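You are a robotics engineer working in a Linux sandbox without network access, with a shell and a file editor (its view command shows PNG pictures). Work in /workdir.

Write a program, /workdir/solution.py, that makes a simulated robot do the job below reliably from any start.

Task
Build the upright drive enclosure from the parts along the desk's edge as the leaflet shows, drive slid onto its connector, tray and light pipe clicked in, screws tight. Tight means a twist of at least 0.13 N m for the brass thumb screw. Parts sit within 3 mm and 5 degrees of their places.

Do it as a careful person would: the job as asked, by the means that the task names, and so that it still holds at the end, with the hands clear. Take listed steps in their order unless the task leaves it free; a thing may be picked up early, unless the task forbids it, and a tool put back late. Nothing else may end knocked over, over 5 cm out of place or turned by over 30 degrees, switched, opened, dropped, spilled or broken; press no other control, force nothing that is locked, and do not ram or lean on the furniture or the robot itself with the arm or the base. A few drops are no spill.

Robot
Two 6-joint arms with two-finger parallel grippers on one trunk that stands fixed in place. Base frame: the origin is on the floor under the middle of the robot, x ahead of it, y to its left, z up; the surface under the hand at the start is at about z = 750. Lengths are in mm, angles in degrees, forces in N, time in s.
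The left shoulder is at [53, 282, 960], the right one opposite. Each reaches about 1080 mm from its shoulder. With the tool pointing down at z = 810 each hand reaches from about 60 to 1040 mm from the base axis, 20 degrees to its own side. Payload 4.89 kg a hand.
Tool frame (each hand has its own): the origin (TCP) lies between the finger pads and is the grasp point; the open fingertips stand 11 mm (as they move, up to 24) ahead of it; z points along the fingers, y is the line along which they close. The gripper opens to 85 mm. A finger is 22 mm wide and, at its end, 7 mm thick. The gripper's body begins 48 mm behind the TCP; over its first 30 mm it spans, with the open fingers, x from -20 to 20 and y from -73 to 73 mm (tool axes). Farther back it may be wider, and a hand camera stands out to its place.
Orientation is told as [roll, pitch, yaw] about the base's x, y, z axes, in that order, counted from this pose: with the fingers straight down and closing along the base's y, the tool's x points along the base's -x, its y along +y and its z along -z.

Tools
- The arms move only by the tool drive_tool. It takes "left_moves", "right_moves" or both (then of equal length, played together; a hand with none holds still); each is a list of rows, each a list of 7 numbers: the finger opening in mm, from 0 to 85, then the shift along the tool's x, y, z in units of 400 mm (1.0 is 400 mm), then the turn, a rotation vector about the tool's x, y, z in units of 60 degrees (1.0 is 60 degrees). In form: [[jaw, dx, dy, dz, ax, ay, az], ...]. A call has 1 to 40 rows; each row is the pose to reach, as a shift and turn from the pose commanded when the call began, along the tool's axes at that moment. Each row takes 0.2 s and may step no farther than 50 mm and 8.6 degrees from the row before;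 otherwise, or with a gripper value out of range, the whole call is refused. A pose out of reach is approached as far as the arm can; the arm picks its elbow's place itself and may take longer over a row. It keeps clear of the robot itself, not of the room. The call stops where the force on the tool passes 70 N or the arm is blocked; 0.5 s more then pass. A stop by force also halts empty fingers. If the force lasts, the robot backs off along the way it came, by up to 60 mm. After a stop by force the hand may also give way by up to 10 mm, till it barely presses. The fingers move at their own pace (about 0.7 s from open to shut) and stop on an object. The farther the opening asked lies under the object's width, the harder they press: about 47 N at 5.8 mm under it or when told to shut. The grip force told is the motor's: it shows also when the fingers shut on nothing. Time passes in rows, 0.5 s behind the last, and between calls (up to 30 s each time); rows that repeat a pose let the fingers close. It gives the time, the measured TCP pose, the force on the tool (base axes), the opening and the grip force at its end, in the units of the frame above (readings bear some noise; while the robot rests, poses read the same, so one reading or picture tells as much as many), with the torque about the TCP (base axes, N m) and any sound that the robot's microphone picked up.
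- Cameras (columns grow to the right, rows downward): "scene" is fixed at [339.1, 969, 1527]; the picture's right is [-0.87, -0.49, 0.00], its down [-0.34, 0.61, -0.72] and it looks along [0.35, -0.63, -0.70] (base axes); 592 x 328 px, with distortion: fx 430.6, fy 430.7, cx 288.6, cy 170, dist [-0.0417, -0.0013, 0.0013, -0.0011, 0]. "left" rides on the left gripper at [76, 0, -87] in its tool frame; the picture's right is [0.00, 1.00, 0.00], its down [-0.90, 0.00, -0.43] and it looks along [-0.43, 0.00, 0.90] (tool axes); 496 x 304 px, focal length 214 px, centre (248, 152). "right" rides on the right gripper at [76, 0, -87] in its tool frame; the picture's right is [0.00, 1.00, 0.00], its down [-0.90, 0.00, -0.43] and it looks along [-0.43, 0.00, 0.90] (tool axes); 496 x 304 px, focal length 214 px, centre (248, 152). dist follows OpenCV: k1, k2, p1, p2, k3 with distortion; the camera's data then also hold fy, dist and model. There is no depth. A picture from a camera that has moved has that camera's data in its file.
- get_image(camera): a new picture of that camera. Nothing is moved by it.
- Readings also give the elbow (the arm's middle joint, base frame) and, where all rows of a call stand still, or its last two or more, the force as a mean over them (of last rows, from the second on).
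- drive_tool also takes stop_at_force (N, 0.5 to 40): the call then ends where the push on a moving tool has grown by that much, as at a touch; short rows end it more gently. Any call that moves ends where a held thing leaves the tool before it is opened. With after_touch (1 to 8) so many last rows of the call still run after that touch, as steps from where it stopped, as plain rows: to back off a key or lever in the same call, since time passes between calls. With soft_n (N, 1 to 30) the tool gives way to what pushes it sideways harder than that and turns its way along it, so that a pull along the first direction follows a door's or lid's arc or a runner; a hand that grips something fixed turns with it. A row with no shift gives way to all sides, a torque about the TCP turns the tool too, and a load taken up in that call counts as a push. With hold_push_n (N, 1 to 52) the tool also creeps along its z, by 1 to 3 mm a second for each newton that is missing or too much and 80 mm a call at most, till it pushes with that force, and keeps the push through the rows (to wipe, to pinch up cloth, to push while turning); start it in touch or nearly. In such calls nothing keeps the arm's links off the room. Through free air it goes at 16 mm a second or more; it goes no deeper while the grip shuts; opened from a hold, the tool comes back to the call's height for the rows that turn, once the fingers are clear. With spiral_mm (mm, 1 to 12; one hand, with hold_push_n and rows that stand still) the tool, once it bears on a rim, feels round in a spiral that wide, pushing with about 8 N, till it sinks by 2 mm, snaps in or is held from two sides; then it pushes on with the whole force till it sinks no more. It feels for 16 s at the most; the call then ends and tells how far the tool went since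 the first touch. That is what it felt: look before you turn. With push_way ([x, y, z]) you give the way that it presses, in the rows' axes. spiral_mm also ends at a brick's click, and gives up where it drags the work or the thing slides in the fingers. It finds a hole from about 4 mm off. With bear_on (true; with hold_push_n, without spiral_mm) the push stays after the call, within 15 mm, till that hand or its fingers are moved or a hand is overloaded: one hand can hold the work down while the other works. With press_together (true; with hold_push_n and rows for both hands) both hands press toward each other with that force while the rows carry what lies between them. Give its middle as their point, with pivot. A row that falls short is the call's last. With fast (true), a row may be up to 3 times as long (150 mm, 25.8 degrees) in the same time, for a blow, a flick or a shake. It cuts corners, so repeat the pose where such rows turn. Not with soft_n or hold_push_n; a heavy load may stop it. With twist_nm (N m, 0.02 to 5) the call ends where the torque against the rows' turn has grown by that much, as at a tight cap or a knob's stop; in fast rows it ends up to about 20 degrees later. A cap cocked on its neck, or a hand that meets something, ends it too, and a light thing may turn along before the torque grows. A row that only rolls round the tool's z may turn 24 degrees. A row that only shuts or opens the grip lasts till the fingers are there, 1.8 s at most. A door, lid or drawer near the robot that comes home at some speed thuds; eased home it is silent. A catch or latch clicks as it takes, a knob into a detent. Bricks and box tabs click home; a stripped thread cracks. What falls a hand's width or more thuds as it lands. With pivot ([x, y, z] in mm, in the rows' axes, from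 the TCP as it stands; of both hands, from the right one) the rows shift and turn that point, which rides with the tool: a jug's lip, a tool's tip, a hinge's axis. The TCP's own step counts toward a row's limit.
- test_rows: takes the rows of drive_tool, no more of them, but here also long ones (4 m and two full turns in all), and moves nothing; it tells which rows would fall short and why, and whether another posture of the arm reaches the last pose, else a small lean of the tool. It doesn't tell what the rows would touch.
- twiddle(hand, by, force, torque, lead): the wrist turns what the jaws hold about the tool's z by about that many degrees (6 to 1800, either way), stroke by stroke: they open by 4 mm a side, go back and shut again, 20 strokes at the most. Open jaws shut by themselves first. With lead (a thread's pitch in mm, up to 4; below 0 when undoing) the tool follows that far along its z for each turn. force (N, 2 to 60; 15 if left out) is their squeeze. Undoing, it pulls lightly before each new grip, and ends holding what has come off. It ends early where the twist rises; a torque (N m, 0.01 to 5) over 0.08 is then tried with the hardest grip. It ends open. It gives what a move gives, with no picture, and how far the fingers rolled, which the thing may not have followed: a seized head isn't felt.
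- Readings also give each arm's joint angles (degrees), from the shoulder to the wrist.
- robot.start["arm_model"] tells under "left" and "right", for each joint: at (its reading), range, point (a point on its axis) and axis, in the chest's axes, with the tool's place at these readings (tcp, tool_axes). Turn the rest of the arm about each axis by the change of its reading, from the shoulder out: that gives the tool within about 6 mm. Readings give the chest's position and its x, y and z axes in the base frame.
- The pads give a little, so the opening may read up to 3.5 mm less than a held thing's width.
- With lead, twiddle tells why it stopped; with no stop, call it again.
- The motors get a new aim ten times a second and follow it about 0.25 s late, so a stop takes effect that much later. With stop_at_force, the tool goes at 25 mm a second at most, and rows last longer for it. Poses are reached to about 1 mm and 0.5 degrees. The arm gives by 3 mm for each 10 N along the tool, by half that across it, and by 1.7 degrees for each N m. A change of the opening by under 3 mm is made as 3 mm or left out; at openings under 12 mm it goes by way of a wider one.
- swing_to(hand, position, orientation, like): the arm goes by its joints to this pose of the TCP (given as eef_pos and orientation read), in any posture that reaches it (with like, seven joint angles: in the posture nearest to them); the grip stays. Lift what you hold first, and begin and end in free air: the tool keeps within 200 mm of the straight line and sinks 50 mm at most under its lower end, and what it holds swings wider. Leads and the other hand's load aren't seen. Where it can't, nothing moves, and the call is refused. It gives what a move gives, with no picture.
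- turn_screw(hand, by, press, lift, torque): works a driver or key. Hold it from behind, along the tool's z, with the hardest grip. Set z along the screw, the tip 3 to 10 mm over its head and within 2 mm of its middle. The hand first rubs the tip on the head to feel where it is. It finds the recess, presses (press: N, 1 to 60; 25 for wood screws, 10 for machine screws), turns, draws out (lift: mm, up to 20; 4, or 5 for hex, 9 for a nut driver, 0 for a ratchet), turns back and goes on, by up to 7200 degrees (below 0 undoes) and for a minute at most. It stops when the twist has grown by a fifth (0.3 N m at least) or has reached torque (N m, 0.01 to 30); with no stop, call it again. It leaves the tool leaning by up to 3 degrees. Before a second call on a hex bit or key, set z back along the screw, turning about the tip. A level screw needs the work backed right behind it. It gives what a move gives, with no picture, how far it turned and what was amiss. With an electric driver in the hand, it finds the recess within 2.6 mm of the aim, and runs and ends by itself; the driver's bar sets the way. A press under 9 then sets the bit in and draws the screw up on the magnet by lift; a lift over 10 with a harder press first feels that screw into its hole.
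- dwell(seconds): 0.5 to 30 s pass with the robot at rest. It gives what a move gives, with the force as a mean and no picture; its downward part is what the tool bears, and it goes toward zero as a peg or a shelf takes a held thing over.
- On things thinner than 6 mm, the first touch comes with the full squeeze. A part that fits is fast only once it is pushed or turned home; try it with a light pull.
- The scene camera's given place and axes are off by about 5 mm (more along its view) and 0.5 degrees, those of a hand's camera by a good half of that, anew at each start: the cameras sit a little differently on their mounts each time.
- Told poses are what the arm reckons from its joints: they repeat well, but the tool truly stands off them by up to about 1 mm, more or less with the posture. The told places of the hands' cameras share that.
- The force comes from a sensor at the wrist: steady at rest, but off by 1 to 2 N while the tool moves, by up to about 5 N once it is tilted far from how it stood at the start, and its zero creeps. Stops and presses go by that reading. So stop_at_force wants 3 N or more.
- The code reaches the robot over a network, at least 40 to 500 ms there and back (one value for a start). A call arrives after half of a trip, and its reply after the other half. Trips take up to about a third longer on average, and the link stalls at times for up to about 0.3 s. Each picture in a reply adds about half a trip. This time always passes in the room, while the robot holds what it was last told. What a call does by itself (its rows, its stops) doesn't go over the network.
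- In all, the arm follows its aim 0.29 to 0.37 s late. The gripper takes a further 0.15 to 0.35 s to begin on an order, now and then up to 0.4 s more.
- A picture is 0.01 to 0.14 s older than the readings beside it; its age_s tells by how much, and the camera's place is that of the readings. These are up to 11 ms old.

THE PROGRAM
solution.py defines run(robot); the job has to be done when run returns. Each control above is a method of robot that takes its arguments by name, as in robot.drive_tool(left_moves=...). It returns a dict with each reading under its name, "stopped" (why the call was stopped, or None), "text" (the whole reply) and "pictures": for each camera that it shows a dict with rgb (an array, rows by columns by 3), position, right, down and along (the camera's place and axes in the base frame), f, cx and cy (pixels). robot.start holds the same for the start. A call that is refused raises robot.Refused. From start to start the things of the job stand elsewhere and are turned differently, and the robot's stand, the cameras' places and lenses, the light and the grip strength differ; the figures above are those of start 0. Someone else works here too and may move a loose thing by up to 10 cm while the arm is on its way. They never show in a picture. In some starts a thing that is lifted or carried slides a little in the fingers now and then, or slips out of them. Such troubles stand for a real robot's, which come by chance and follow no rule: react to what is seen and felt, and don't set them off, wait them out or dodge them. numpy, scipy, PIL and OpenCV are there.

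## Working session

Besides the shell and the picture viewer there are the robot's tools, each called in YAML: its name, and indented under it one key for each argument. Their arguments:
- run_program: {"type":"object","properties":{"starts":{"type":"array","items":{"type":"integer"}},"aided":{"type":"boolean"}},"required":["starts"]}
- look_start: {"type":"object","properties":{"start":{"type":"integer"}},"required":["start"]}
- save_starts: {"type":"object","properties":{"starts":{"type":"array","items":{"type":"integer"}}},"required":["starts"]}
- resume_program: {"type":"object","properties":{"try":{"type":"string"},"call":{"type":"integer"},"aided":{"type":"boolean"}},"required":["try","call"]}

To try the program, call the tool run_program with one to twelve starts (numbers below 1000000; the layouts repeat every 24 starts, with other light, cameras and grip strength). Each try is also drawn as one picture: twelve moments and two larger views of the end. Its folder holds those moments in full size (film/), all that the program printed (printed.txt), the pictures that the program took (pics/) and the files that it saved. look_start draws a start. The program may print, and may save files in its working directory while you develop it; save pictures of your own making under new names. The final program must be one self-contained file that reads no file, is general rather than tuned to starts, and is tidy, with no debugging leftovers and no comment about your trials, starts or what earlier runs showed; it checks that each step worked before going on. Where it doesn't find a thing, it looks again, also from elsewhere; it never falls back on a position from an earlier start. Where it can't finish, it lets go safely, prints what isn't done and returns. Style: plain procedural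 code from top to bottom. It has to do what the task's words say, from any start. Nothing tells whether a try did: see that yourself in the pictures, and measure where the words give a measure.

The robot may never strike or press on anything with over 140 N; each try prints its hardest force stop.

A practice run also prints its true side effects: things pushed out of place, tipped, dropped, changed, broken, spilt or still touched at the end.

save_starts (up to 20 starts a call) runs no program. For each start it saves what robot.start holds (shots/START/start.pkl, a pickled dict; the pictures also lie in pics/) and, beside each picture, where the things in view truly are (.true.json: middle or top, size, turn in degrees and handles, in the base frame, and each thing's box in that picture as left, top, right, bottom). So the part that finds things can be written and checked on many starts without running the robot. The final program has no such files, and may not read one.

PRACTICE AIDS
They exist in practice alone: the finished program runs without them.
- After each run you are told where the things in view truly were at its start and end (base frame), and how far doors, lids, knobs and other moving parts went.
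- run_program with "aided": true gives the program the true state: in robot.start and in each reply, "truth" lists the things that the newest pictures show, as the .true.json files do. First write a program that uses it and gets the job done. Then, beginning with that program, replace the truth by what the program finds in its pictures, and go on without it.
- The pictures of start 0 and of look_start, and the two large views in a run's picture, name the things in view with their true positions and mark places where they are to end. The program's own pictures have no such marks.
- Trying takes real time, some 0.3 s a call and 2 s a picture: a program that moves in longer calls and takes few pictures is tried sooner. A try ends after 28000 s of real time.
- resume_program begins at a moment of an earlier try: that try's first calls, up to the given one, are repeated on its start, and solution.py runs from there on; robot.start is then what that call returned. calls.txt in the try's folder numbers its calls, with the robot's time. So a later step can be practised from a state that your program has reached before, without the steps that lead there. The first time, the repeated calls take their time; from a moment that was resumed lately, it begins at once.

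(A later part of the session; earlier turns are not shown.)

```bash
cd /workdir && cat dev/src/10_geometry.py dev/src/20_models.py
```

```text
"""Builds the upright drive enclosure with two arms, guided by the hand cameras.

Lengths are in mm, angles in degrees and forces in N. A pose is a 4 x 4 matrix,
a shape is a union of convex solids, and a body is a pair of shape and pose.
"""
import contextlib
import functools
import itertools
from types import SimpleNamespace

import cv2
import numpy as np
from numpy.linalg import inv, norm
from scipy.optimize import least_squares
from scipy.spatial import ConvexHull, cKDTree
from scipy.spatial.transform import Rotation


# ---------------------------------------------------------------- geometry

def shift(x=0, y=0, z=0):
    pose = np.eye(4)
    pose[:3, 3] = x, y, z
    return pose


def turn(x=0, y=0, z=0):
    """The pose that turns by this rotation vector."""
    pose = np.eye(4)
    pose[:3, :3] = cv2.Rodrigues(np.radians([x, y, z], dtype=float))[0]
    return pose


def turn_of(pose):
    return Rotation.from_matrix(pose[:3, :3]).as_rotvec(degrees=True)


def nudge(step):
    """The pose made of a shift and a rotation vector, given as six numbers."""
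    return shift(*step[:3]) @ turn(*step[3:])


def step_of(pose):
    return np.r_[pose[:3, 3], turn_of(pose)]


def carry(pose, points):
    return points @ pose[:3, :3].T + pose[:3, 3]


def unit(vectors):
    return vectors / (norm(vectors, axis=-1, keepdims=True) + 1e-9)


def box(xs, ys, zs):
    """The corners of a box; a single number stands for a width about zero."""
    spans = [span if np.ndim(span) else (-span / 2, span / 2) for span in (xs, ys, zs)]
    return np.array(list(itertools.product(*spans)), float)


def ring(diameter, z, x=0, y=0, sides=16):
    angles = np.arange(sides) * 2 * np.pi / sides
    return np.c_[x + diameter / 2 * np.cos(angles), y + diameter / 2 * np.sin(angles), np.full(sides, z)]


def rod(diameter, zs, x=0, y=0, sides=16):
    return np.vstack([ring(diameter, z, x, y, sides) for z in zs])


def both_sides(*solids):
    return [corners * (1, side, 1) for corners in solids for side in (1, -1)]


def make_shape(*solids, marks=(), spacing=2.5, colour=(185, 185, 185)):
    """The faces of convex solids, and points along their edges and along loops drawn on them."""
    planes, edges = [], []
    for corners in solids:
        hull = ConvexHull(corners)
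        planes.append(np.unique(hull.equations.round(5) + 0.0, axis=0))
        for face, corner in np.ndindex(hull.neighbors.shape):
            other = hull.neighbors[face, corner]
            normals = hull.equations[[face, other], :3]
            if face < other and normals[0] @ normals[1] < 0.999:
                edges.append([*corners[np.delete(hull.simplices[face], corner)], *normals])
    for loop in marks:
        normal = unit(np.cross(loop[1] - loop[0], loop[2] - loop[1]))
        edges += [[a, b, normal, normal] for a, b in zip(loop, np.roll(loop, -1, axis=0))]
    edges = np.array(edges)
    counts = np.ceil(norm(edges[:, 1] - edges[:, 0], axis=1) / spacing).astype(int)
    share = np.concatenate([(np.arange(count) + 0.5) / count for count in counts])[:, None]
    start, end, first, second = np.repeat(edges, counts, axis=0).transpose(1, 0, 2)
    corners = np.vstack(solids)
    middle = (corners.min(axis=0) + corners.max(axis=0)) / 2
    shape = SimpleNamespace(solids=solids, corners=corners, middle=middle, planes=np.vstack(planes),
                            radius=norm(corners - middle, axis=1).max(), colour=np.float32(colour),
                            firsts=np.cumsum([0] + [len(faces) for faces in planes[:-1]]))
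    points = start + share * (end - start)
    bend = (first * second).sum(axis=1)
    across, left, right = (distance(shape, points + 0.1 * way) > 0
                           for way in (first + second, first - second, second - first))
    real = across & ((bend > 0.999) | (left & right))
    shape.points, shape.along = points[real], unit(end - start)[real]
    shape.normals = np.stack([first, second])[:, real]
    shape.rounded = ((bend > 0.85) & (bend < 0.999))[real]
    return shape


def distance(shape, points):
    """How far points, in the shape's own frame, lie outside it at least."""
    heights = shape.planes[:, :3] @ points.T + shape.planes[:, 3:]
    return np.maximum.reduceat(heights, shape.firsts).min(axis=0)


def gap(bodies, others, enough=12):
    """The least distance between two groups of bodies, told up to `enough`."""
    least = enough
    for one, other in itertools.product(bodies, others):
        (a, a_pose), (b, b_pose) = one, other
        if norm(carry(a_pose, a.middle) - carry(b_pose, b.middle)) > a.radius + b.radius + least:
            continue
        for (a, a_pose), (b, b_pose) in (one, other), (other, one):
            points = carry(inv(b_pose) @ a_pose, a.points)
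            near = (abs(points - b.middle) < b.corners.max(axis=0) - b.middle + enough).all(axis=1)
            if near.any():
                least = min(least, distance(b, points[near]).min())
    return least


def screened(body, eye, points, margin):
    """Which points the body, grown by the margin, hides from the eye."""
    shape, pose = body
    planes = shape.planes @ inv(pose)
    near = (planes[:, :3] @ eye + planes[:, 3] - margin)[:, None]
    far = planes[:, :3] @ points.T + planes[:, 3:] - margin
    crossing = near / (near - far + 1e-9)
    enter = np.where(near > 0, np.where(far > 0, 2, crossing), 0)
    leave = np.where((near <= 0) & (far > 0), crossing, 1)
    return (np.maximum.reduceat(enter, shape.firsts) < np.minimum.reduceat(leave, shape.firsts)).any(axis=0)


# ---------------------------------------------------------------- the parts

# Each part's frame is parallel to the tray's once it is fitted: x toward the thick post, z up.
DESK = 750
PEGS, POCKETS, SCREW_HOLES, PIPE_HOLE = (-36, 15), (-62, -10, 40), (-104, 104), 68
ARROWS = {'stand': np.array([(59, -36.5, 10), (69.5, -32, 10), (59, -27.5, 10)]),
          'sleeve': np.array([(28, -7.5, 120), (47, 0, 120), (28, 7.5, 120)])}
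SHAPES = {
    'stand': make_shape(box(148.6, 82.6, (0, 9.5)), *(np.vstack([rod(9, (9.5, 14.5), x), ring(6, 17, x)]) for x in PEGS),
                        marks=[ARROWS['stand']]),
    'tray': make_shape(
        box(226, 41, (0, 7.5)), box((-113, -95), 34.4, (7.5, 112.5)), box((79, 113), 34.4, (7.5, 112.5)),
        box((-113, -95), 32.6, (112.5, 126)), box((79, 113), 32.6, (112.5, 126)),
        *both_sides(np.vstack([box((-95, 64), (13.8, 17.2), (7.5, 24.5)), box((-95, 64), (16.9, 17.2), (7.5, 26.7))]),
                    box((64, 79), (15.6, 17.2), (7.5, 28))),
        marks=[*(ring(5, 126, x) for x in SCREW_HOLES), *(ring(9.7, 7.5, x) for x in PEGS),
               *(box(25.3, 25.3, (7.5, 7.5))[[0, 4, 6, 2]] + (x, 0, 0) for x in POCKETS)]),
    'pad': make_shape(box(24, 24, (0, 10)), spacing=1.5, colour=(95, 170, 220)),
    'board': make_shape(box(13, 30, (0, 96)), box((-14, -6.5), (7.2, 11.1), (16, 58.5)), colour=(110, 180, 135)),
    'drive': make_shape(np.vstack([box((-70.7, 73.5), (-10.4, 12.9), (0, 101.6)), box(147, (-10.4, 12.9), (5, 96.6))]),
                        box(138, (-13, -10.4), (4, 97.6)), marks=[ring(3.1, 101.6, x, 6.6) for x in (-56.5, 3.5, 45)]),
    'wedge': make_shape(box(10.9, 24, (0, 104)), colour=(240, 190, 130)),
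    'rail': make_shape(box(124, 12, (0, 10)), rod(3, (-4, 0), -50.8), rod(3, (-4, 0), 50.8), colour=(236, 212, 90)),
    'sleeve': make_shape(box(226, 40.5, (118, 120)), *both_sides(box(226, (18.2, 20.25), (0, 118))),
                         marks=[ARROWS['sleeve'], ring(6.3, 120, PIPE_HOLE), *(ring(5.7, 120, x) for x in SCREW_HOLES)]),
    'screw': make_shape(np.vstack([ring(18.3, 12, sides=24), ring(19.5, 0, sides=24)]), rod(4.5, (-11, 0)),
                        spacing=1.5, colour=(205, 175, 65)),
    'pipe': make_shape(np.vstack([rod(13, (0, 9.2)), ring(9.5, 11)]), np.vstack([rod(6, (-12.6, 0)), ring(3.8, -15)]),
                       spacing=1.2),
    'rail holder': make_shape(box(140, 24, (0, 10))),
    'parts holder': make_shape(box(220, 50, (0, 20))),
    'drive holder': make_shape(*both_sides(box(164, (15, 30), (0, 22))), box((-82, -75), 30, (0, 22)),
                               box((75, 82), 30, (0, 22))),
    'leaflet': make_shape(np.vstack([box(420, 193, (0, 3)), box(420, (57, 57), (265, 265))]), spacing=6),
}


# ---------------------------------------------------------------- the robot's shape

SIDES = {'left': 1, 'right': -1}
DOWN = turn(y=180)
CAMERA = shift(76, 0, -87) @ turn(y=-25.5) @ turn(z=90)
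PALM = make_shape(rod(79, (-142, -78), sides=12), rod(92, (-200, -142), sides=8),
                  box((-54, -30), 34, (-135, -83)), box((30, 95), 40, (-150, -105)),
                  carry(CAMERA, box(46, 46, (-30, 2))), spacing=8)
WRIST = make_shape(rod(116, (-60, 62), sides=8), spacing=12)
FOREARM = make_shape(rod(116, (-55, 447), sides=8), spacing=20)


def fingertip(opening):
    """How far the fingertips stand ahead of the TCP."""
    return np.sqrt(57.5 ** 2 - (opening / 2 - 5.6) ** 2) - 33


@functools.lru_cache(maxsize=None)
def fingers(opening):
    y, z = opening / 2, fingertip(opening)
    back = [(y + 8, z - 6), (y + 13, z - 17), (y + 15, z - 38), (y + 8, z - 38)]
    links = [(y + 1, z - 38), (y + 15, z - 38), (y + 31, z - 47), (63 + y / 7, -64 - y / 2), (63, -92), (5, -80)]
    return make_shape(*both_sides(box(22, (y, y + 8), (z - 38, z)),
                                  np.array([(x, *corner) for x in (-8, 8) for corner in back]),
                                  np.array([(x, *corner) for x in (-20, 20) for corner in links])),
                      box(64, 62, (-90, -71)), spacing=4)


def hand_bodies(tool, opening):
    return [(fingers(round(opening)), tool), (PALM, tool)]
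```

```bash
cd /workdir && cat dev/src/30_fit.py dev/src/35_calibrate.py dev/src/40_find.py
```

```text
# ---------------------------------------------------------------- fitting shapes to pictures

LIGHT = ((np.arange(256) / 64) ** 2.2).astype(np.float32)


def project(view, points):
    """Pixels and depths of points of the base frame."""
    local = carry(inv(view.pose), points)
    return view.f * local[..., :2] / np.maximum(local[..., 2:], 1) + view.centre, local[..., 2]


def colours_at(image, pixels):
    return cv2.remap(image, pixels.astype(np.float32), None, cv2.INTER_CUBIC, borderMode=cv2.BORDER_REPLICATE)


def in_sight(view, points, screens=()):
    """Which points lie within the picture, with neither the fingers nor the screens before them."""
    pixels, depth = project(view, points)
    seen = (depth > 25) & (abs(pixels - view.centre) < view.centre - 3).all(axis=1)
    for body in *view.hand, *screens:
        if seen.any():
            seen[seen] = ~screened(body, view.pose[:3, 3], points[seen], 0.8)
    return seen


def make_view(rgb, hand, mount, width, f, centre):
    """A picture, with the poses of the hand and its camera, and the pixels that the fingers leave clear."""
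    view = SimpleNamespace(rgb=rgb, tool=hand, pose=hand @ mount, f=f, centre=centre, hand=hand_bodies(hand, width)[:1])
    rows, columns = np.mgrid[2:rgb.shape[0]:4, 2:rgb.shape[1]:4]
    rays = np.dstack([columns - centre[0], rows - centre[1], 0 * rows + f]).reshape(-1, 3)
    clear = ~screened(view.hand[0], view.pose[:3, 3], carry(view.pose, rays), 1).reshape(rows.shape)
    view.clear = cv2.resize(clear.astype(np.uint8), rgb.shape[1::-1])
    return view


def visible_edges(bodies, view, screens=()):
    """Points on the edges in sight, the edges' directions, and which of them border a face that is lit from above."""
    eye, edges = view.pose[:3, 3], []
    for shape, pose in bodies:
        points = carry(pose, shape.points)
        facing = (shape.normals * (carry(inv(pose), eye) - shape.points)).sum(axis=2) > 0
        seen = np.where(shape.rounded, facing[0] != facing[1], facing[0] | facing[1])
        for body in bodies:
            seen[seen] = ~screened(body, eye, points[seen], -0.05)
        seen[seen] = in_sight(view, points[seen], screens)
        lit = (facing & (shape.normals @ pose[2, :3] > 0.6)).any(axis=0)
        edges.append((points[seen], shape.along[seen] @ pose[:3, :3].T, lit[seen]))
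    return [np.concatenate(column) for column in zip(*edges)]


def edges_across(view, pixels, tangents, normals, reach):
    """Offsets and weights of the picture's edges that cross the normals within `reach` pixels."""
    offsets = np.arange(-reach - 1.5, reach + 1.6, 0.5)
    lines, image = pixels[:, None] + offsets[:, None] * normals[:, None], LIGHT[view.rgb]
    strips = np.array([colours_at(image, lines + aside * tangents[:, None]) for aside in (-1.2, 0, 1.2)])
    profile = strips.mean(axis=0)
    rise = norm(profile[:, 3:] - profile[:, :-3], axis=2)
    before, here, after = rise[:, :-2], rise[:, 1:-1], rise[:, 2:]
    skew = norm(strips[2] - strips[0], axis=2)[:, 2:-3]
    level = (abs(profile[:, 4:-1] + profile[:, 1:-4]).mean(axis=2) / 2 + 0.03) ** 0.77
    contrast = np.maximum(0, (here - 0.6 * skew) / level - 0.1) * ((here > before) & (here >= after))
    strongest = cv2.dilate(contrast, np.ones((1, 11)))
    weights = contrast / (contrast + 0.2) * np.minimum(1, 2.5 * contrast / (strongest + 1e-6)) ** 2
    places = offsets[2:-3] + 0.25 + 0.25 * ((after - before) / (2 * here - before - after + 1e-9)).clip(-1, 1)
    best = np.argsort(-weights, axis=1)[:, :2 + reach // 3]
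    return np.take_along_axis(places, best, axis=1), np.take_along_axis(weights, best, axis=1)


def edge_cues(view, points, along, lit, frame, reach):
    """For each expected edge point: how a step in the frame moves it, the edges found near it, and its trust."""
    pixels, _ = project(view, points)
    runs = project(view, points + along)[0] - pixels
    tangents = unit(runs)
    normals = tangents[:, ::-1] * (1, -1)
    slopes = [((project(view, carry(frame @ nudge(step) @ inv(frame), points))[0] - pixels) * normals).sum(axis=1)
              for step in 0.01 * np.eye(6)]
    places, weights = edges_across(view, pixels, tangents, normals, reach)
    near = cKDTree(pixels).query(pixels, 12)[1] % len(pixels)
    apart = ((pixels[near] - pixels[:, None]) * normals[:, None]).sum(axis=2)
    rival = ((abs((tangents[near] * tangents[:, None]).sum(axis=2)) > 0.95)
             & (norm(np.cross(points[near] - points[:, None], along[:, None]), axis=2) > 0.8))
    merged = (rival & (abs(apart) < 2) & (lit[near] >= lit[:, None])).any(axis=1)
    trust = np.minimum(1, 1.5 * norm(runs, axis=1)) * np.where(merged, 0.05, np.where(lit, 1, 0.5))
    if reach <= 3:
        claimed = abs(places[..., None] - apart[:, None]) + 1 < abs(places[..., None])
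        weights = weights * ~(claimed & rival[:, None]).any(axis=2)
    return 100 * np.array(slopes).T, places, weights * trust[:, None], trust


def fit(bodies, views, frame, spread, screens=()):
    """Finds the rigid motion, within about `spread` in the frame's axes, that lays the bodies on the pictures' edges.

    Gives the motion and the share of their edges that the pictures bear out.
    """
    spread = np.array(spread, float)
    total, match = np.zeros(6), 0.0
    depth = min(norm(carry(pose, shape.middle) - view.pose[:3, 3]) for view in views for shape, pose in bodies)
    widest = int(np.clip(2.5 * spread[:3].max() * views[0].f / depth + 3, 4, 18))
    for reach, widths in (widest, (2.5, 2, 1.5, 1, 1, 0.7)), (3, (1.2, 0.8, 0.6)), (3, (0.6, 0.5, 0.5)):
        motion = frame @ nudge(total) @ inv(frame)
        moved = [(shape, motion @ pose) for shape, pose in bodies]
        edges = [(view, *visible_edges(moved, view, screens)) for view in views]
        cues = [edge_cues(*seen, motion @ frame, reach) for seen in edges if len(seen[1]) >= 8]
        if not cues:
            return np.eye(4), 0.0
        every = 1 + sum(len(cue[0]) for cue in cues) // (500 if reach > 3 else 2000)
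        slopes, places, weights, trust = (np.concatenate(column)[::every] for column in zip(*cues))
        steps = np.random.default_rng(0).normal(size=(60 if reach > 3 else 1, 6)) * spread
        steps[0] = 0
        for width in widths:
            misses = places - (steps @ slopes.T)[..., None]
            pulls = weights * np.exp(-0.5 * (misses / width) ** 2)
            miss = np.take_along_axis(misses, pulls.argmax(axis=2)[..., None], axis=2)[..., 0]
            pull = pulls.max(axis=2)
            stiffness = (slopes.T * pull[:, None]) @ slopes + np.diag(spread ** -2)
            force = (pull * miss) @ slopes - (total + steps) / spread ** 2
            steps = steps + np.linalg.solve(stiffness, force[..., None])[..., 0]
        matches = pull.sum(axis=1) / (trust.sum() + 2)
        best = np.argmax(matches - 0.003 * (((total + steps) / spread) ** 2).sum(axis=1))
        total, match = step_of(nudge(total) @ nudge(steps[best])), matches[best]
    return frame @ nudge(total) @ inv(frame), match


def score_of(result):
    return result[1]


def hunt(body, views, frame, spread, screens):
    """Like `fit`, for motions that are too large for it: tries guesses that are scattered round the best one so far."""
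    (shape, pose), leader = body, (np.eye(4), 0)
    for step in np.random.default_rng(0).normal(size=(50, 6)) * spread:
        guess = leader[0] @ frame @ nudge(step) @ inv(frame)
        motion, match = fit([(shape, guess @ pose)], views, guess @ frame, np.divide(spread, 2.5), screens)
        leader = max(leader, (motion @ guess, match), key=score_of)
    return leader


def mount_from_fingers(views, mount, offsets):
    """The camera's pose on its hand, shifted until the bright sides of the open fingers are where they are seen."""
    sides = make_shape(*both_sides(box((7, 11.4), (43.75, 49), (-26.5, 7.3))), spacing=1)
    from_hand = [SimpleNamespace(**{**vars(view), 'pose': mount, 'hand': []}) for view in views]
    guesses = [shift(*offset) for offset in itertools.product(offsets, repeat=3)]
    fits = [(*fit([(sides, guess)], from_hand, guess, (2, 2, 2, 0.001, 0.001, 0.001)), guess) for guess in guesses]
    motion, _, guess = max(fits, key=score_of)
    return inv(motion @ guess) @ mount


def mount_from_parallax(views, mount):
    """The camera's pose on its hand, turned about the fingers until the rays to features seen twice meet."""
    sift = cv2.SIFT_create(1200, contrastThreshold=0.012, enable_precise_upscale=True)
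    features, pairs = [], []
    for view in views:
        keys, codes = sift.detectAndCompute(cv2.cvtColor(view.rgb, cv2.COLOR_RGB2GRAY), cv2.erode(view.clear, disc(6)))
        rays = np.array([[*(key.pt - view.centre) / view.f, 1] for key in keys])
        ways = rays @ view.pose[:3, :3].T
        spots = view.pose[:3, 3] + ways * (DESK - view.pose[2, 3]) / ways[:, 2:]
        features.append(SimpleNamespace(tool=view.tool, rays=rays, codes=codes, spots=spots))
    for a, b in itertools.combinations(features, 2):
        near = norm(a.spots[:, None] - b.spots, axis=2) < 40
        pairs += [(a.rays[match.queryIdx], b.rays[match.trainIdx], inv(a.tool) @ b.tool)
                  for match in cv2.BFMatcher().match(a.codes, b.codes, near.astype(np.uint8)) if match.distance < 230]
    first, second, between = (np.array(column) for column in zip(*pairs))

    def turned(angles):
        return shift(9, 0, -10) @ turn(*angles) @ shift(-9, 0, 10) @ mount

    def misses(angles):
        relative = inv(turned(angles)) @ between @ turned(angles)
        essential = np.cross(relative[:, :3, 3:], relative[:, :3, :3], axis=1)
        line_a, line_b = np.einsum('nij,nj->ni', essential, second), np.einsum('nij,ni->nj', essential, first)
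        return views[0].f * (first * line_a).sum(axis=1) / norm(np.c_[line_a[:, :2], line_b[:, :2]], axis=1)

    guess = min(itertools.product(np.arange(-0.9, 1, 0.3), repeat=3), key=lambda angles: np.minimum(abs(misses(angles)), 1).sum())
    return turned(guess + least_squares(lambda more: misses(guess + more), np.zeros(3), loss='cauchy', f_scale=0.3).x)


def calibrate(views):
    rough = mount_from_fingers(views[:4], CAMERA, (-5, 0, 5))
    return mount_from_fingers(views, mount_from_parallax(views, rough), (0,))


# ---------------------------------------------------------------- finding things in pictures

UPRIGHT, FLANKS, ENDS = np.eye(4), (turn(x=90), turn(x=-90)), (turn(y=90), turn(y=-90))
# The ways in which a part can lie on the desk, and how readily each is believed.
RESTS = {'tray': [(UPRIGHT, 1), (turn(x=91.8), 1), (turn(x=-91.8), 1)],
         'pad': [(UPRIGHT, 1), (turn(y=90), 0.6)],
         'board': [(UPRIGHT, 1), *((rest, 0.6) for rest in FLANKS + ENDS[:1])],
         'wedge': [(UPRIGHT, 1), (turn(y=90), 0.6), (turn(x=90), 0.6)],
         'rail': [(UPRIGHT, 1), (turn(x=90), 1), (turn(y=90), 0.7), (turn(x=180), 0.6)],
         'sleeve': [(UPRIGHT, 1), *((rest, 0.6) for rest in FLANKS + ENDS)],
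         'screw': [(UPRIGHT, 1), (turn(y=90), 1), (turn(y=180), 0.6)],
         'pipe': [(turn(y=90), 1), (turn(y=180), 0.6)]}
TILTING = 'stand', 'tray', 'board', 'sleeve'
# Spots that tell a part's ends apart, and the mix of colours in which they stand out.
TELLTALES = {'stand': (ARROWS['stand'].mean(axis=0, keepdims=True), (1, -1, 0)),
             'sleeve': (ARROWS['sleeve'].mean(axis=0, keepdims=True), (1, -1, 0)),
             'drive': (box(70, (-13, -13), (45, 80)), (1, 1, 1)),
             'board': (box((-14, -14), (9, 9), (35, 52)), (0, -1, 0))}


def likeness(rgb, colour):
    """How much pixels look like the colour in any usual light. Grey stands for white and bare metal too."""
    levels = np.log(np.float32(rgb) + 15)
    level = levels @ np.full(3, 1 / 3, np.float32)
    tint = np.einsum('...i,...i', levels, levels) - 3 * level ** 2
    if not np.ptp(colour):
        return np.minimum(1, np.exp(2.2 * (level - 5.3))) * np.exp(-tint / 0.03)
    wanted = np.log(colour + 15)
    wanted -= wanted.mean()
    along = levels @ unit(wanted)
    return (along / norm(wanted)).clip(0, 1) ** 2 * np.exp((along ** 2 - tint) / (0.02 + 0.06 * along ** 2))


def plan_view(views, colour, area, height, cell, screens=()):
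    """For each cell of a level area: how far the views agree that it has the colour.

    Screens that are higher or of a like colour are left out.
    """
    plane = np.array([[0, cell, area[0][0]], [cell, 0, area[0][1]], [0, 0, height], [0, 0, 1]])
    size = (np.subtract(area[1], area[0])[::-1] / cell).astype(int)
    solids = [carry(pose, solid) for shape, pose in screens for solid in shape.solids
              if carry(pose, solid)[:, 2].max() > height or norm(shape.colour - colour) < 70]
    total = 0
    for view in views:
        clear = view.clear.copy()
        for corners in solids:
            pixels, depth = project(view, corners)
            if depth.max() > 25:
                cv2.fillConvexPoly(clear, cv2.convexHull(pixels.round().astype(np.int32)), 0)
        clear = cv2.erode(clear, None).astype(np.float32)
        lens = np.array([[view.f, 0, view.centre[0], 0], [0, view.f, view.centre[1], 0], [0, 0, 1, 0]])
        total += cv2.warpPerspective(np.dstack([likeness(view.rgb, colour) * clear, clear]), lens @ inv(view.pose) @ plane,
                                     size, flags=cv2.INTER_LINEAR | cv2.WARP_INVERSE_MAP)
    total += 0.05 * cv2.GaussianBlur(total, None, 20 / cell)
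    return total[..., 0] / (total[..., 1] + 1e-4)


def disc(radius):
    return cv2.getStructuringElement(cv2.MORPH_ELLIPSE, (2 * radius + 1,) * 2)


def resting(kind, rest, x=0, y=0, yaw=0, floor=DESK):
    """The pose of a part that lies in that way, with its middle over (x, y)."""
    middle, foot = carry(rest, SHAPES[kind].middle), carry(rest, SHAPES[kind].corners)[:, 2].min()
    return shift(x, y, floor) @ turn(z=yaw) @ shift(-middle[0], -middle[1], -foot) @ rest


def outlines(kind, rest, views, area, screens, floor):
    """The poses at which the outline of the part's top best fits a patch of its colour, with their scores."""
    shape, pose = SHAPES[kind], resting(kind, rest, floor=floor)
    cell = 1.5 if shape.radius < 20 else 2 + shape.radius // 100
    top = DESK + 5 if kind == 'leaflet' else carry(pose, shape.corners)[:, 2].max()
    half = int((norm(carry(pose, shape.corners)[:, :2], axis=1).max()) / cell) + 8
    grid = np.mgrid[-half:half + 1, -half:half + 1, 0:7].transpose(1, 2, 3, 0) * (cell, cell, -1.8) + (0, 0, top - 1)
    inside = (distance(shape, carry(inv(pose), grid.reshape(-1, 3))) < 0).reshape(grid.shape[:3]).any(axis=2)
    inside = inside.astype(np.float32)
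    around = cv2.dilate(inside, disc(7)) - cv2.dilate(inside, disc(1))
    template = inside / inside.sum() - 1.25 * around / around.sum()
    layer = plan_view(views, shape.colour, np.add(area, [[-half * cell], [half * cell]]), top - 1, cell, screens)
    scores, yaws = np.zeros((2, *layer[half:-half, half:-half].shape))
    period = next(90 * turns for turns in (1, 2, 4) if abs(np.rot90(inside, turns) - inside).sum() < 0.02 * inside.sum())
    for yaw in np.arange(0, period, min(15, 150 / half)):
        turned = cv2.warpAffine(template, cv2.getRotationMatrix2D((half, half), yaw, 1), template.shape)
        score = cv2.filter2D(layer, -1, turned)[half:-half, half:-half]
        yaws[score > scores] = yaw
        scores = np.maximum(scores, score)
    peaks = np.argwhere((scores == cv2.dilate(scores, np.ones((15, 15)))) & (scores > 0.05))
    peaks = sorted(map(tuple, peaks), key=lambda peak: -scores[peak])[:4]
    return [(scores[peak], resting(kind, rest, *(area[0] + cell * np.array(peak)), yaws[peak], floor)) for peak in peaks]


def right_way_round(kind, pose, views):
    """The pose, or the same turned end for end, whichever shows the part's telltale."""
    def contrast(candidate):
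        spots, mix = TELLTALES[kind]
        spots, seen = carry(candidate, spots), []
        for view in views:
            open_to_view = in_sight(view, spots) & ~screened((SHAPES[kind], candidate), view.pose[:3, 3], spots, -0.05)
            seen += list(colours_at(view.rgb, project(view, spots)[0][None])[0, open_to_view] @ mix)
        return np.mean(seen) if seen else np.nan

    flipped = pose @ turn(z=180)
    if kind == 'leaflet':
        return pose if pose[0, 1] > 0 else flipped
    return flipped if kind in TELLTALES and contrast(flipped) > contrast(pose) else pose


def refined(kind, pose, views, screens, aside=1.5, up=1, tilt=0.1):
    """The pose fitted to the views, and how well it fits. It may be off by about that much to begin with."""
    shape = SHAPES[kind]
    spread = aside, aside, up, tilt, tilt, aside * (0.3 + 70 / norm(np.ptp(carry(pose, shape.corners), axis=0)[:2]))
    motion, match = fit([(shape, pose)], views, shift(*carry(pose, shape.middle)), spread, screens)
    return motion @ pose, match


def desk_front(views):
    """Where, all along the desk and from every side, the floor gives way to its darker top."""
    grid = np.mgrid[480:780:3, -400:401:20, DESK:DESK + 1].transpose(1, 2, 3, 0)[:, :, 0]
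    drops, counts = 0, 1
    for view in views:
        seen = in_sight(view, grid.reshape(-1, 3)).reshape(grid.shape[:2])
        levels = np.log(colours_at(view.rgb, project(view, grid)[0]).mean(axis=2) + 30)
        drops += (levels[:-4] - levels[4:]) * (seen[:-4] & seen[4:])
        counts += seen[:-4] & seen[4:]
    return grid[np.median(drops / counts, axis=1).argmax() + 2, 0, 0]


def find(kind, views, area, screens, floors=(DESK,), mirages=()):
    """The likeliest pose of such a part within the area, and its score.

    It may lie on any of the floors, most likely the first, and is less likely where it has been sought in vain.
    """
    leader = None, 0
    for floor, (rest, odds) in itertools.product(floors, RESTS.get(kind, [(UPRIGHT, 1)])):
        for score, pose in outlines('drive holder' if kind == 'drive' else kind, rest, views, area, screens, floor):
            misses = sum(norm(carry(pose, SHAPES[kind].middle) - mirage) < 25 for mirage in mirages)
            score *= odds * 0.8 ** (floor != floors[0]) * 0.4 ** misses
            if score > leader[1]:
                tilt = 0.1 + (kind in TILTING)
                pose, _ = refined(kind, shift(z=2) @ right_way_round(kind, pose, views), views, screens, 3, 4, tilt / 3)
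                pose, match = refined(kind, right_way_round(kind, pose, views), views, screens, 2, 1.5, tilt)
                leader = max(leader, (pose, score * match), key=score_of)
    return leader
```

```bash
cd /workdir && cat dev/src/50_arm.py
```

```text
# ---------------------------------------------------------------- what is known, and moving the arms

class Setback(Exception):
    """A step did not go as planned."""


state = SimpleNamespace()
SHOULDER = np.array([60, 420, 960])
JOINT_RANGES = np.array([(-165, 165), (-90, 108), (10, 160), (-60, 268), (20, 160), (-171, 171)])


def tool(side):
    roll, pitch, yaw = state.reading[side + '_orientation']
    return shift(*state.reading[side + '_eef_pos']) @ turn(z=yaw) @ turn(y=pitch) @ turn(x=roll) @ DOWN


def opening(side):
    return state.reading[side + '_gripper_width']


def force(side):
    return np.array(state.reading[side + '_force'])


def gripping(side):
    return state.jaws[side] == 0 and opening(side) > 0.8


def other(side):
    return 'right' if side == 'left' else 'left'


def held(side):
    return next((thing for thing in state.things if thing.hand == side), None)


def body(thing):
    return SHAPES[thing.kind], thing.pose


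def note(reading):
    """Takes in a reply of the robot; held things have moved with their hands."""
    state.reading = reading
    state.clicked |= any(sound in reading['text'].partition('heard')[2] for sound in ('snap', 'click'))
    for thing in state.things:
        if thing.hand:
            thing.pose = tool(thing.hand) @ thing.in_hand
    return reading


def mirrored(side, pose):
    mirror = np.diag([1, SIDES[side], 1, 1])
    return mirror @ pose @ mirror


def links(side, angles):
    """Poses of the forearm, the two wrist housings and the tool."""
    forearm = shift(*SHOULDER) @ turn(z=-angles[0]) @ turn(y=angles[1]) @ shift(z=425) @ turn(y=angles[2])
    inner = forearm @ shift(y=-134, z=392) @ turn(y=-angles[3])
    outer = inner @ shift(100) @ turn(x=angles[4] - 90)
    hand = outer @ turn(z=angles[5]) @ DOWN @ shift(z=242)
    return [mirrored(side, pose) for pose in (forearm, inner @ turn(y=90), outer, hand)]


def leeway(angles):
    return np.minimum(angles - JOINT_RANGES[:, 0], JOINT_RANGES[:, 1] - angles)


def joints(side, pose, spare=0):
    """The joint angles that put the tool at the pose, or None where a joint has less than that to spare."""
    pose = mirrored(side, pose)
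    x, y, z = pose[:3, 3] - 242 * pose[:3, 2] - SHOULDER
    out = np.sqrt(max(0, x * x + y * y - 134 ** 2))
    pan = np.arctan2(-134, out) - np.arctan2(y, x)
    axes = turn(z=np.degrees(pan)) @ pose @ DOWN
    pitch, roll, spin = np.arctan2(axes[0, 2], axes[2, 2]), np.arccos(axes[1, 2].clip(-1, 1)), np.arctan2(*axes[1, :2])
    out, z = out - 100 * np.cos(pitch), z + 100 * np.sin(pitch)
    elbow = np.arccos(np.clip((out * out + z * z - 425 ** 2 - 392 ** 2) / (2 * 425 * 392), -1, 1))
    lift = np.arctan2(out, z) - np.arctan2(392 * np.sin(elbow), 425 + 392 * np.cos(elbow))
    angles = np.degrees([pan, lift, elbow, lift + elbow - pitch, roll, spin])
    return angles if leeway(angles).min() > spare else None


def arm_bodies(side, pose, width):
    return [*hand_bodies(pose, width), *zip((FOREARM, WRIST, WRIST), links(side, joints(side, pose, -np.inf)))]


def lowest(bodies):
    return min(carry(pose, shape.corners)[:, 2].min() for shape, pose in bodies)


def on_desk(*but):
    """The bodies of all things that no hand holds, but for the given ones."""
    return [body(thing) for thing in state.things if not thing.hand and not any(thing is each for each in but)]


def arm_gap(side, pose, width, obstacles):
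    """The room that the arm has at the pose. All but the fingers stay above the height of desk clutter."""
    jaws, *rest = arm_bodies(side, pose, width)
    room = min(lowest(rest) - DESK - 25, 12 * (lowest([jaws]) - DESK + 1.5))
    return room if room < 0 else min(room, gap([jaws], obstacles), gap(rest, obstacles, 15) - 3)


def drive(side, poses, **options):
    """Moves the tool through the poses. Gives the reason if it was stopped."""
    reason = None
    for first in range(0, len(poses), 40):
        origin = inv(tool(side))
        rows = [[float(state.jaws[side]), *(step_of(origin @ pose) / np.repeat((400, 60), 3)).tolist()]
                for pose in poses[first:first + 40]]
        if reason := note(state.robot.drive_tool(**{side + '_moves': rows}, **options))['stopped']:
            break
    if reason and 'left the tool' in reason:
        raise Setback(f'something has slipped from the {side} hand')
    return reason


def straight(start, goal, stride):
    step = step_of(inv(start) @ goal)
    count = int(max(norm(step[:3]) / stride, norm(step[3:]) / 7)) + 1
    return [start @ nudge(step * (row + 1) / count) for row in range(count)]


def in_strides(poses, stride):
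    return [pose for start, goal in zip(poses, poses[1:]) for pose in straight(start, goal, stride)]


def move(side, goal, stride=10, **options):
    if joints(side, goal) is None:
        raise Setback(f'the {side} arm is at the end of its reach')
    return drive(side, straight(tool(side), goal, stride), **options)


def feel(side, goal, stride=2.5):
    """Moves slowly toward the goal. Tells whether something was touched on the way."""
    return move(side, goal, stride, stop_at_force=6)


def press(side, push, way=(0, 0, -1), poses=None, **options):
    way = tool(side)[:3, :3].T @ way
    drive(side, poses or [tool(side)] * 8, hold_push_n=push, push_way=way.tolist(), **options)


def set_jaws(side, width):
    state.jaws[side] = width
    drive(side, [tool(side)] * 4)


def settle(side, goal, point, finest):
    """Brings a point that rides with the tool, told as it lies at the goal, as near to its place as the arm can."""
    free = force(side)
    for tolerance in finest + np.array([0, 0, 0, 0.05, 0.05, 0.1, 0.15, 0.25, 0.4]):
        if norm(force(side) - free) > 7:
            return
        error = point - carry(tool(side) @ inv(goal), point)
        if norm(turn_of(inv(tool(side)) @ goal)) > 1.5 * tolerance:
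            move(side, goal, 5)
        elif norm(error * (1, 1, 0.4)) > tolerance:
            move(side, shift(*error) @ tool(side), 5)


def toward_shoulder(side, point):
    return unit((SHOULDER * (1, SIDES[side], 1) - point) * (1, 1, 0))


def raised(side, pose, height):
    """Poses from this one up to the height, drawn toward the shoulder as far as the reach demands."""
    poses = [pose]
    for z in np.linspace(pose[2, 3], height, max(1, int(np.ceil((height - pose[2, 3]) / 25)) + 1))[1:]:
        pulled = (shift(*pull * toward_shoulder(side, pose[:3, 3])) @ shift(z=z - poses[-1][2, 3]) @ poses[-1]
                  for pull in range(0, 36, 5))
        poses += itertools.islice((pose for pose in pulled if joints(side, pose) is not None), 1)
        if poses[-1][2, 3] < z - 1:
            break
    return poses


def swing(side, start, goal):
    """Poses along which the joints turn evenly."""
    first, last = joints(side, start, -np.inf), joints(side, goal)
    count = int(norm((last - first) / (2, 2, 3.5, 5, 6, 6.5)) + 1)
    share = np.linspace(0, 1, count + 2)[1:-1]
    return in_strides([start, *(links(side, first + (last - first) * part)[-1] for part in share), goal], 40)


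def rest_pose(side):
    return shift(450, 470 * SIDES[side], 1080) @ DOWN


def route(side, goal, obstacles):
    """A way to the goal on which the arm and its load touch nothing, or None.

    An empty hand makes long ways high above the parts; a load is carried no higher than it has to be.
    """
    start, load = tool(side), held(side)

    def cargo(pose):
        return [(SHAPES[load.kind], pose @ load.in_hand)] if load else []

    def room(pose, width):
        return min(arm_gap(side, pose, width, obstacles), gap(cargo(pose), obstacles))

    def above(pose, level):
        return pose[2, 3] + DESK + level - lowest(cargo(pose) + hand_bodies(pose, 0))

    def clear(poses, width, needed):
        return all(room(pose, width) >= needed for pose in poses)

    before, after = opening(side), opening(side) if load else state.jaws[side]
    leaving, arriving = min(8, room(start, before) - 1), min(8, room(goal, after) - 1)
    far = norm((goal - start)[:2, 3]) > 130
    levels = (170, 230, 290, 145, 100, 55) if far and not load else (55, 100, 145, 170, 230, 290)
    for needed, level in itertools.product((11, 5, min(2, leaving, arriving)), levels):
        up, down = raised(side, start, above(start, level)), raised(side, goal, above(goal, level))
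        across = swing(side, up[-1], down[-1])
        if (all(above(pose, 42) < pose[2, 3] for pose in across) and clear(across, max(before, after), needed)
                and clear(up, before, min(needed, leaving)) and clear(down, after, min(needed, arriving))):
            return up, across + down[::-1]
    return None


def travel(side, goal, width=None):
    """Goes to the goal through free air and sets the jaws on the way. The other arm rests unless it holds something."""
    idle = other(side)
    if not gripping(idle) and not np.allclose(goal, rest_pose(side)):
        rest(idle)
    before, after = state.jaws[side], state.jaws[side] if width is None else width
    state.jaws[side] = after
    obstacles = on_desk() + arm_bodies(idle, tool(idle), opening(idle))
    legs = joints(side, goal) is not None and route(side, goal, obstacles)
    state.jaws[side] = before
    if not legs:
        raise Setback(f'the {side} arm has no free way')
    for state.jaws[side], poses in zip((before, after), legs) if after > before else [(after, sum(legs, []))]:
        if drive(side, in_strides(poses, 16) if held(side) else poses):
            raise Setback(f'the {side} arm was stopped on its way')


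def rest(side):
    if norm((tool(side) - rest_pose(side))[:3, 3]) > 10:
        travel(side, rest_pose(side), None if held(side) else 85)


def look(side):
    """Takes a picture with the hand's camera."""
    picture = state.robot.get_image(camera=side)['pictures'][side]
    hand = tool(side)
    axes = Rotation.from_matrix(np.array([picture[axis] for axis in ('right', 'down', 'along')]).T)
    hand[:3, :3] = axes.as_matrix() @ CAMERA[:3, :3].T
    state.lens = {'f': picture['f'], 'centre': np.array([picture['cx'], picture['cy']]) - 0.5}
    return make_view(np.asarray(picture['rgb'], np.uint8), hand, state.mounts[side], opening(side), **state.lens)
```

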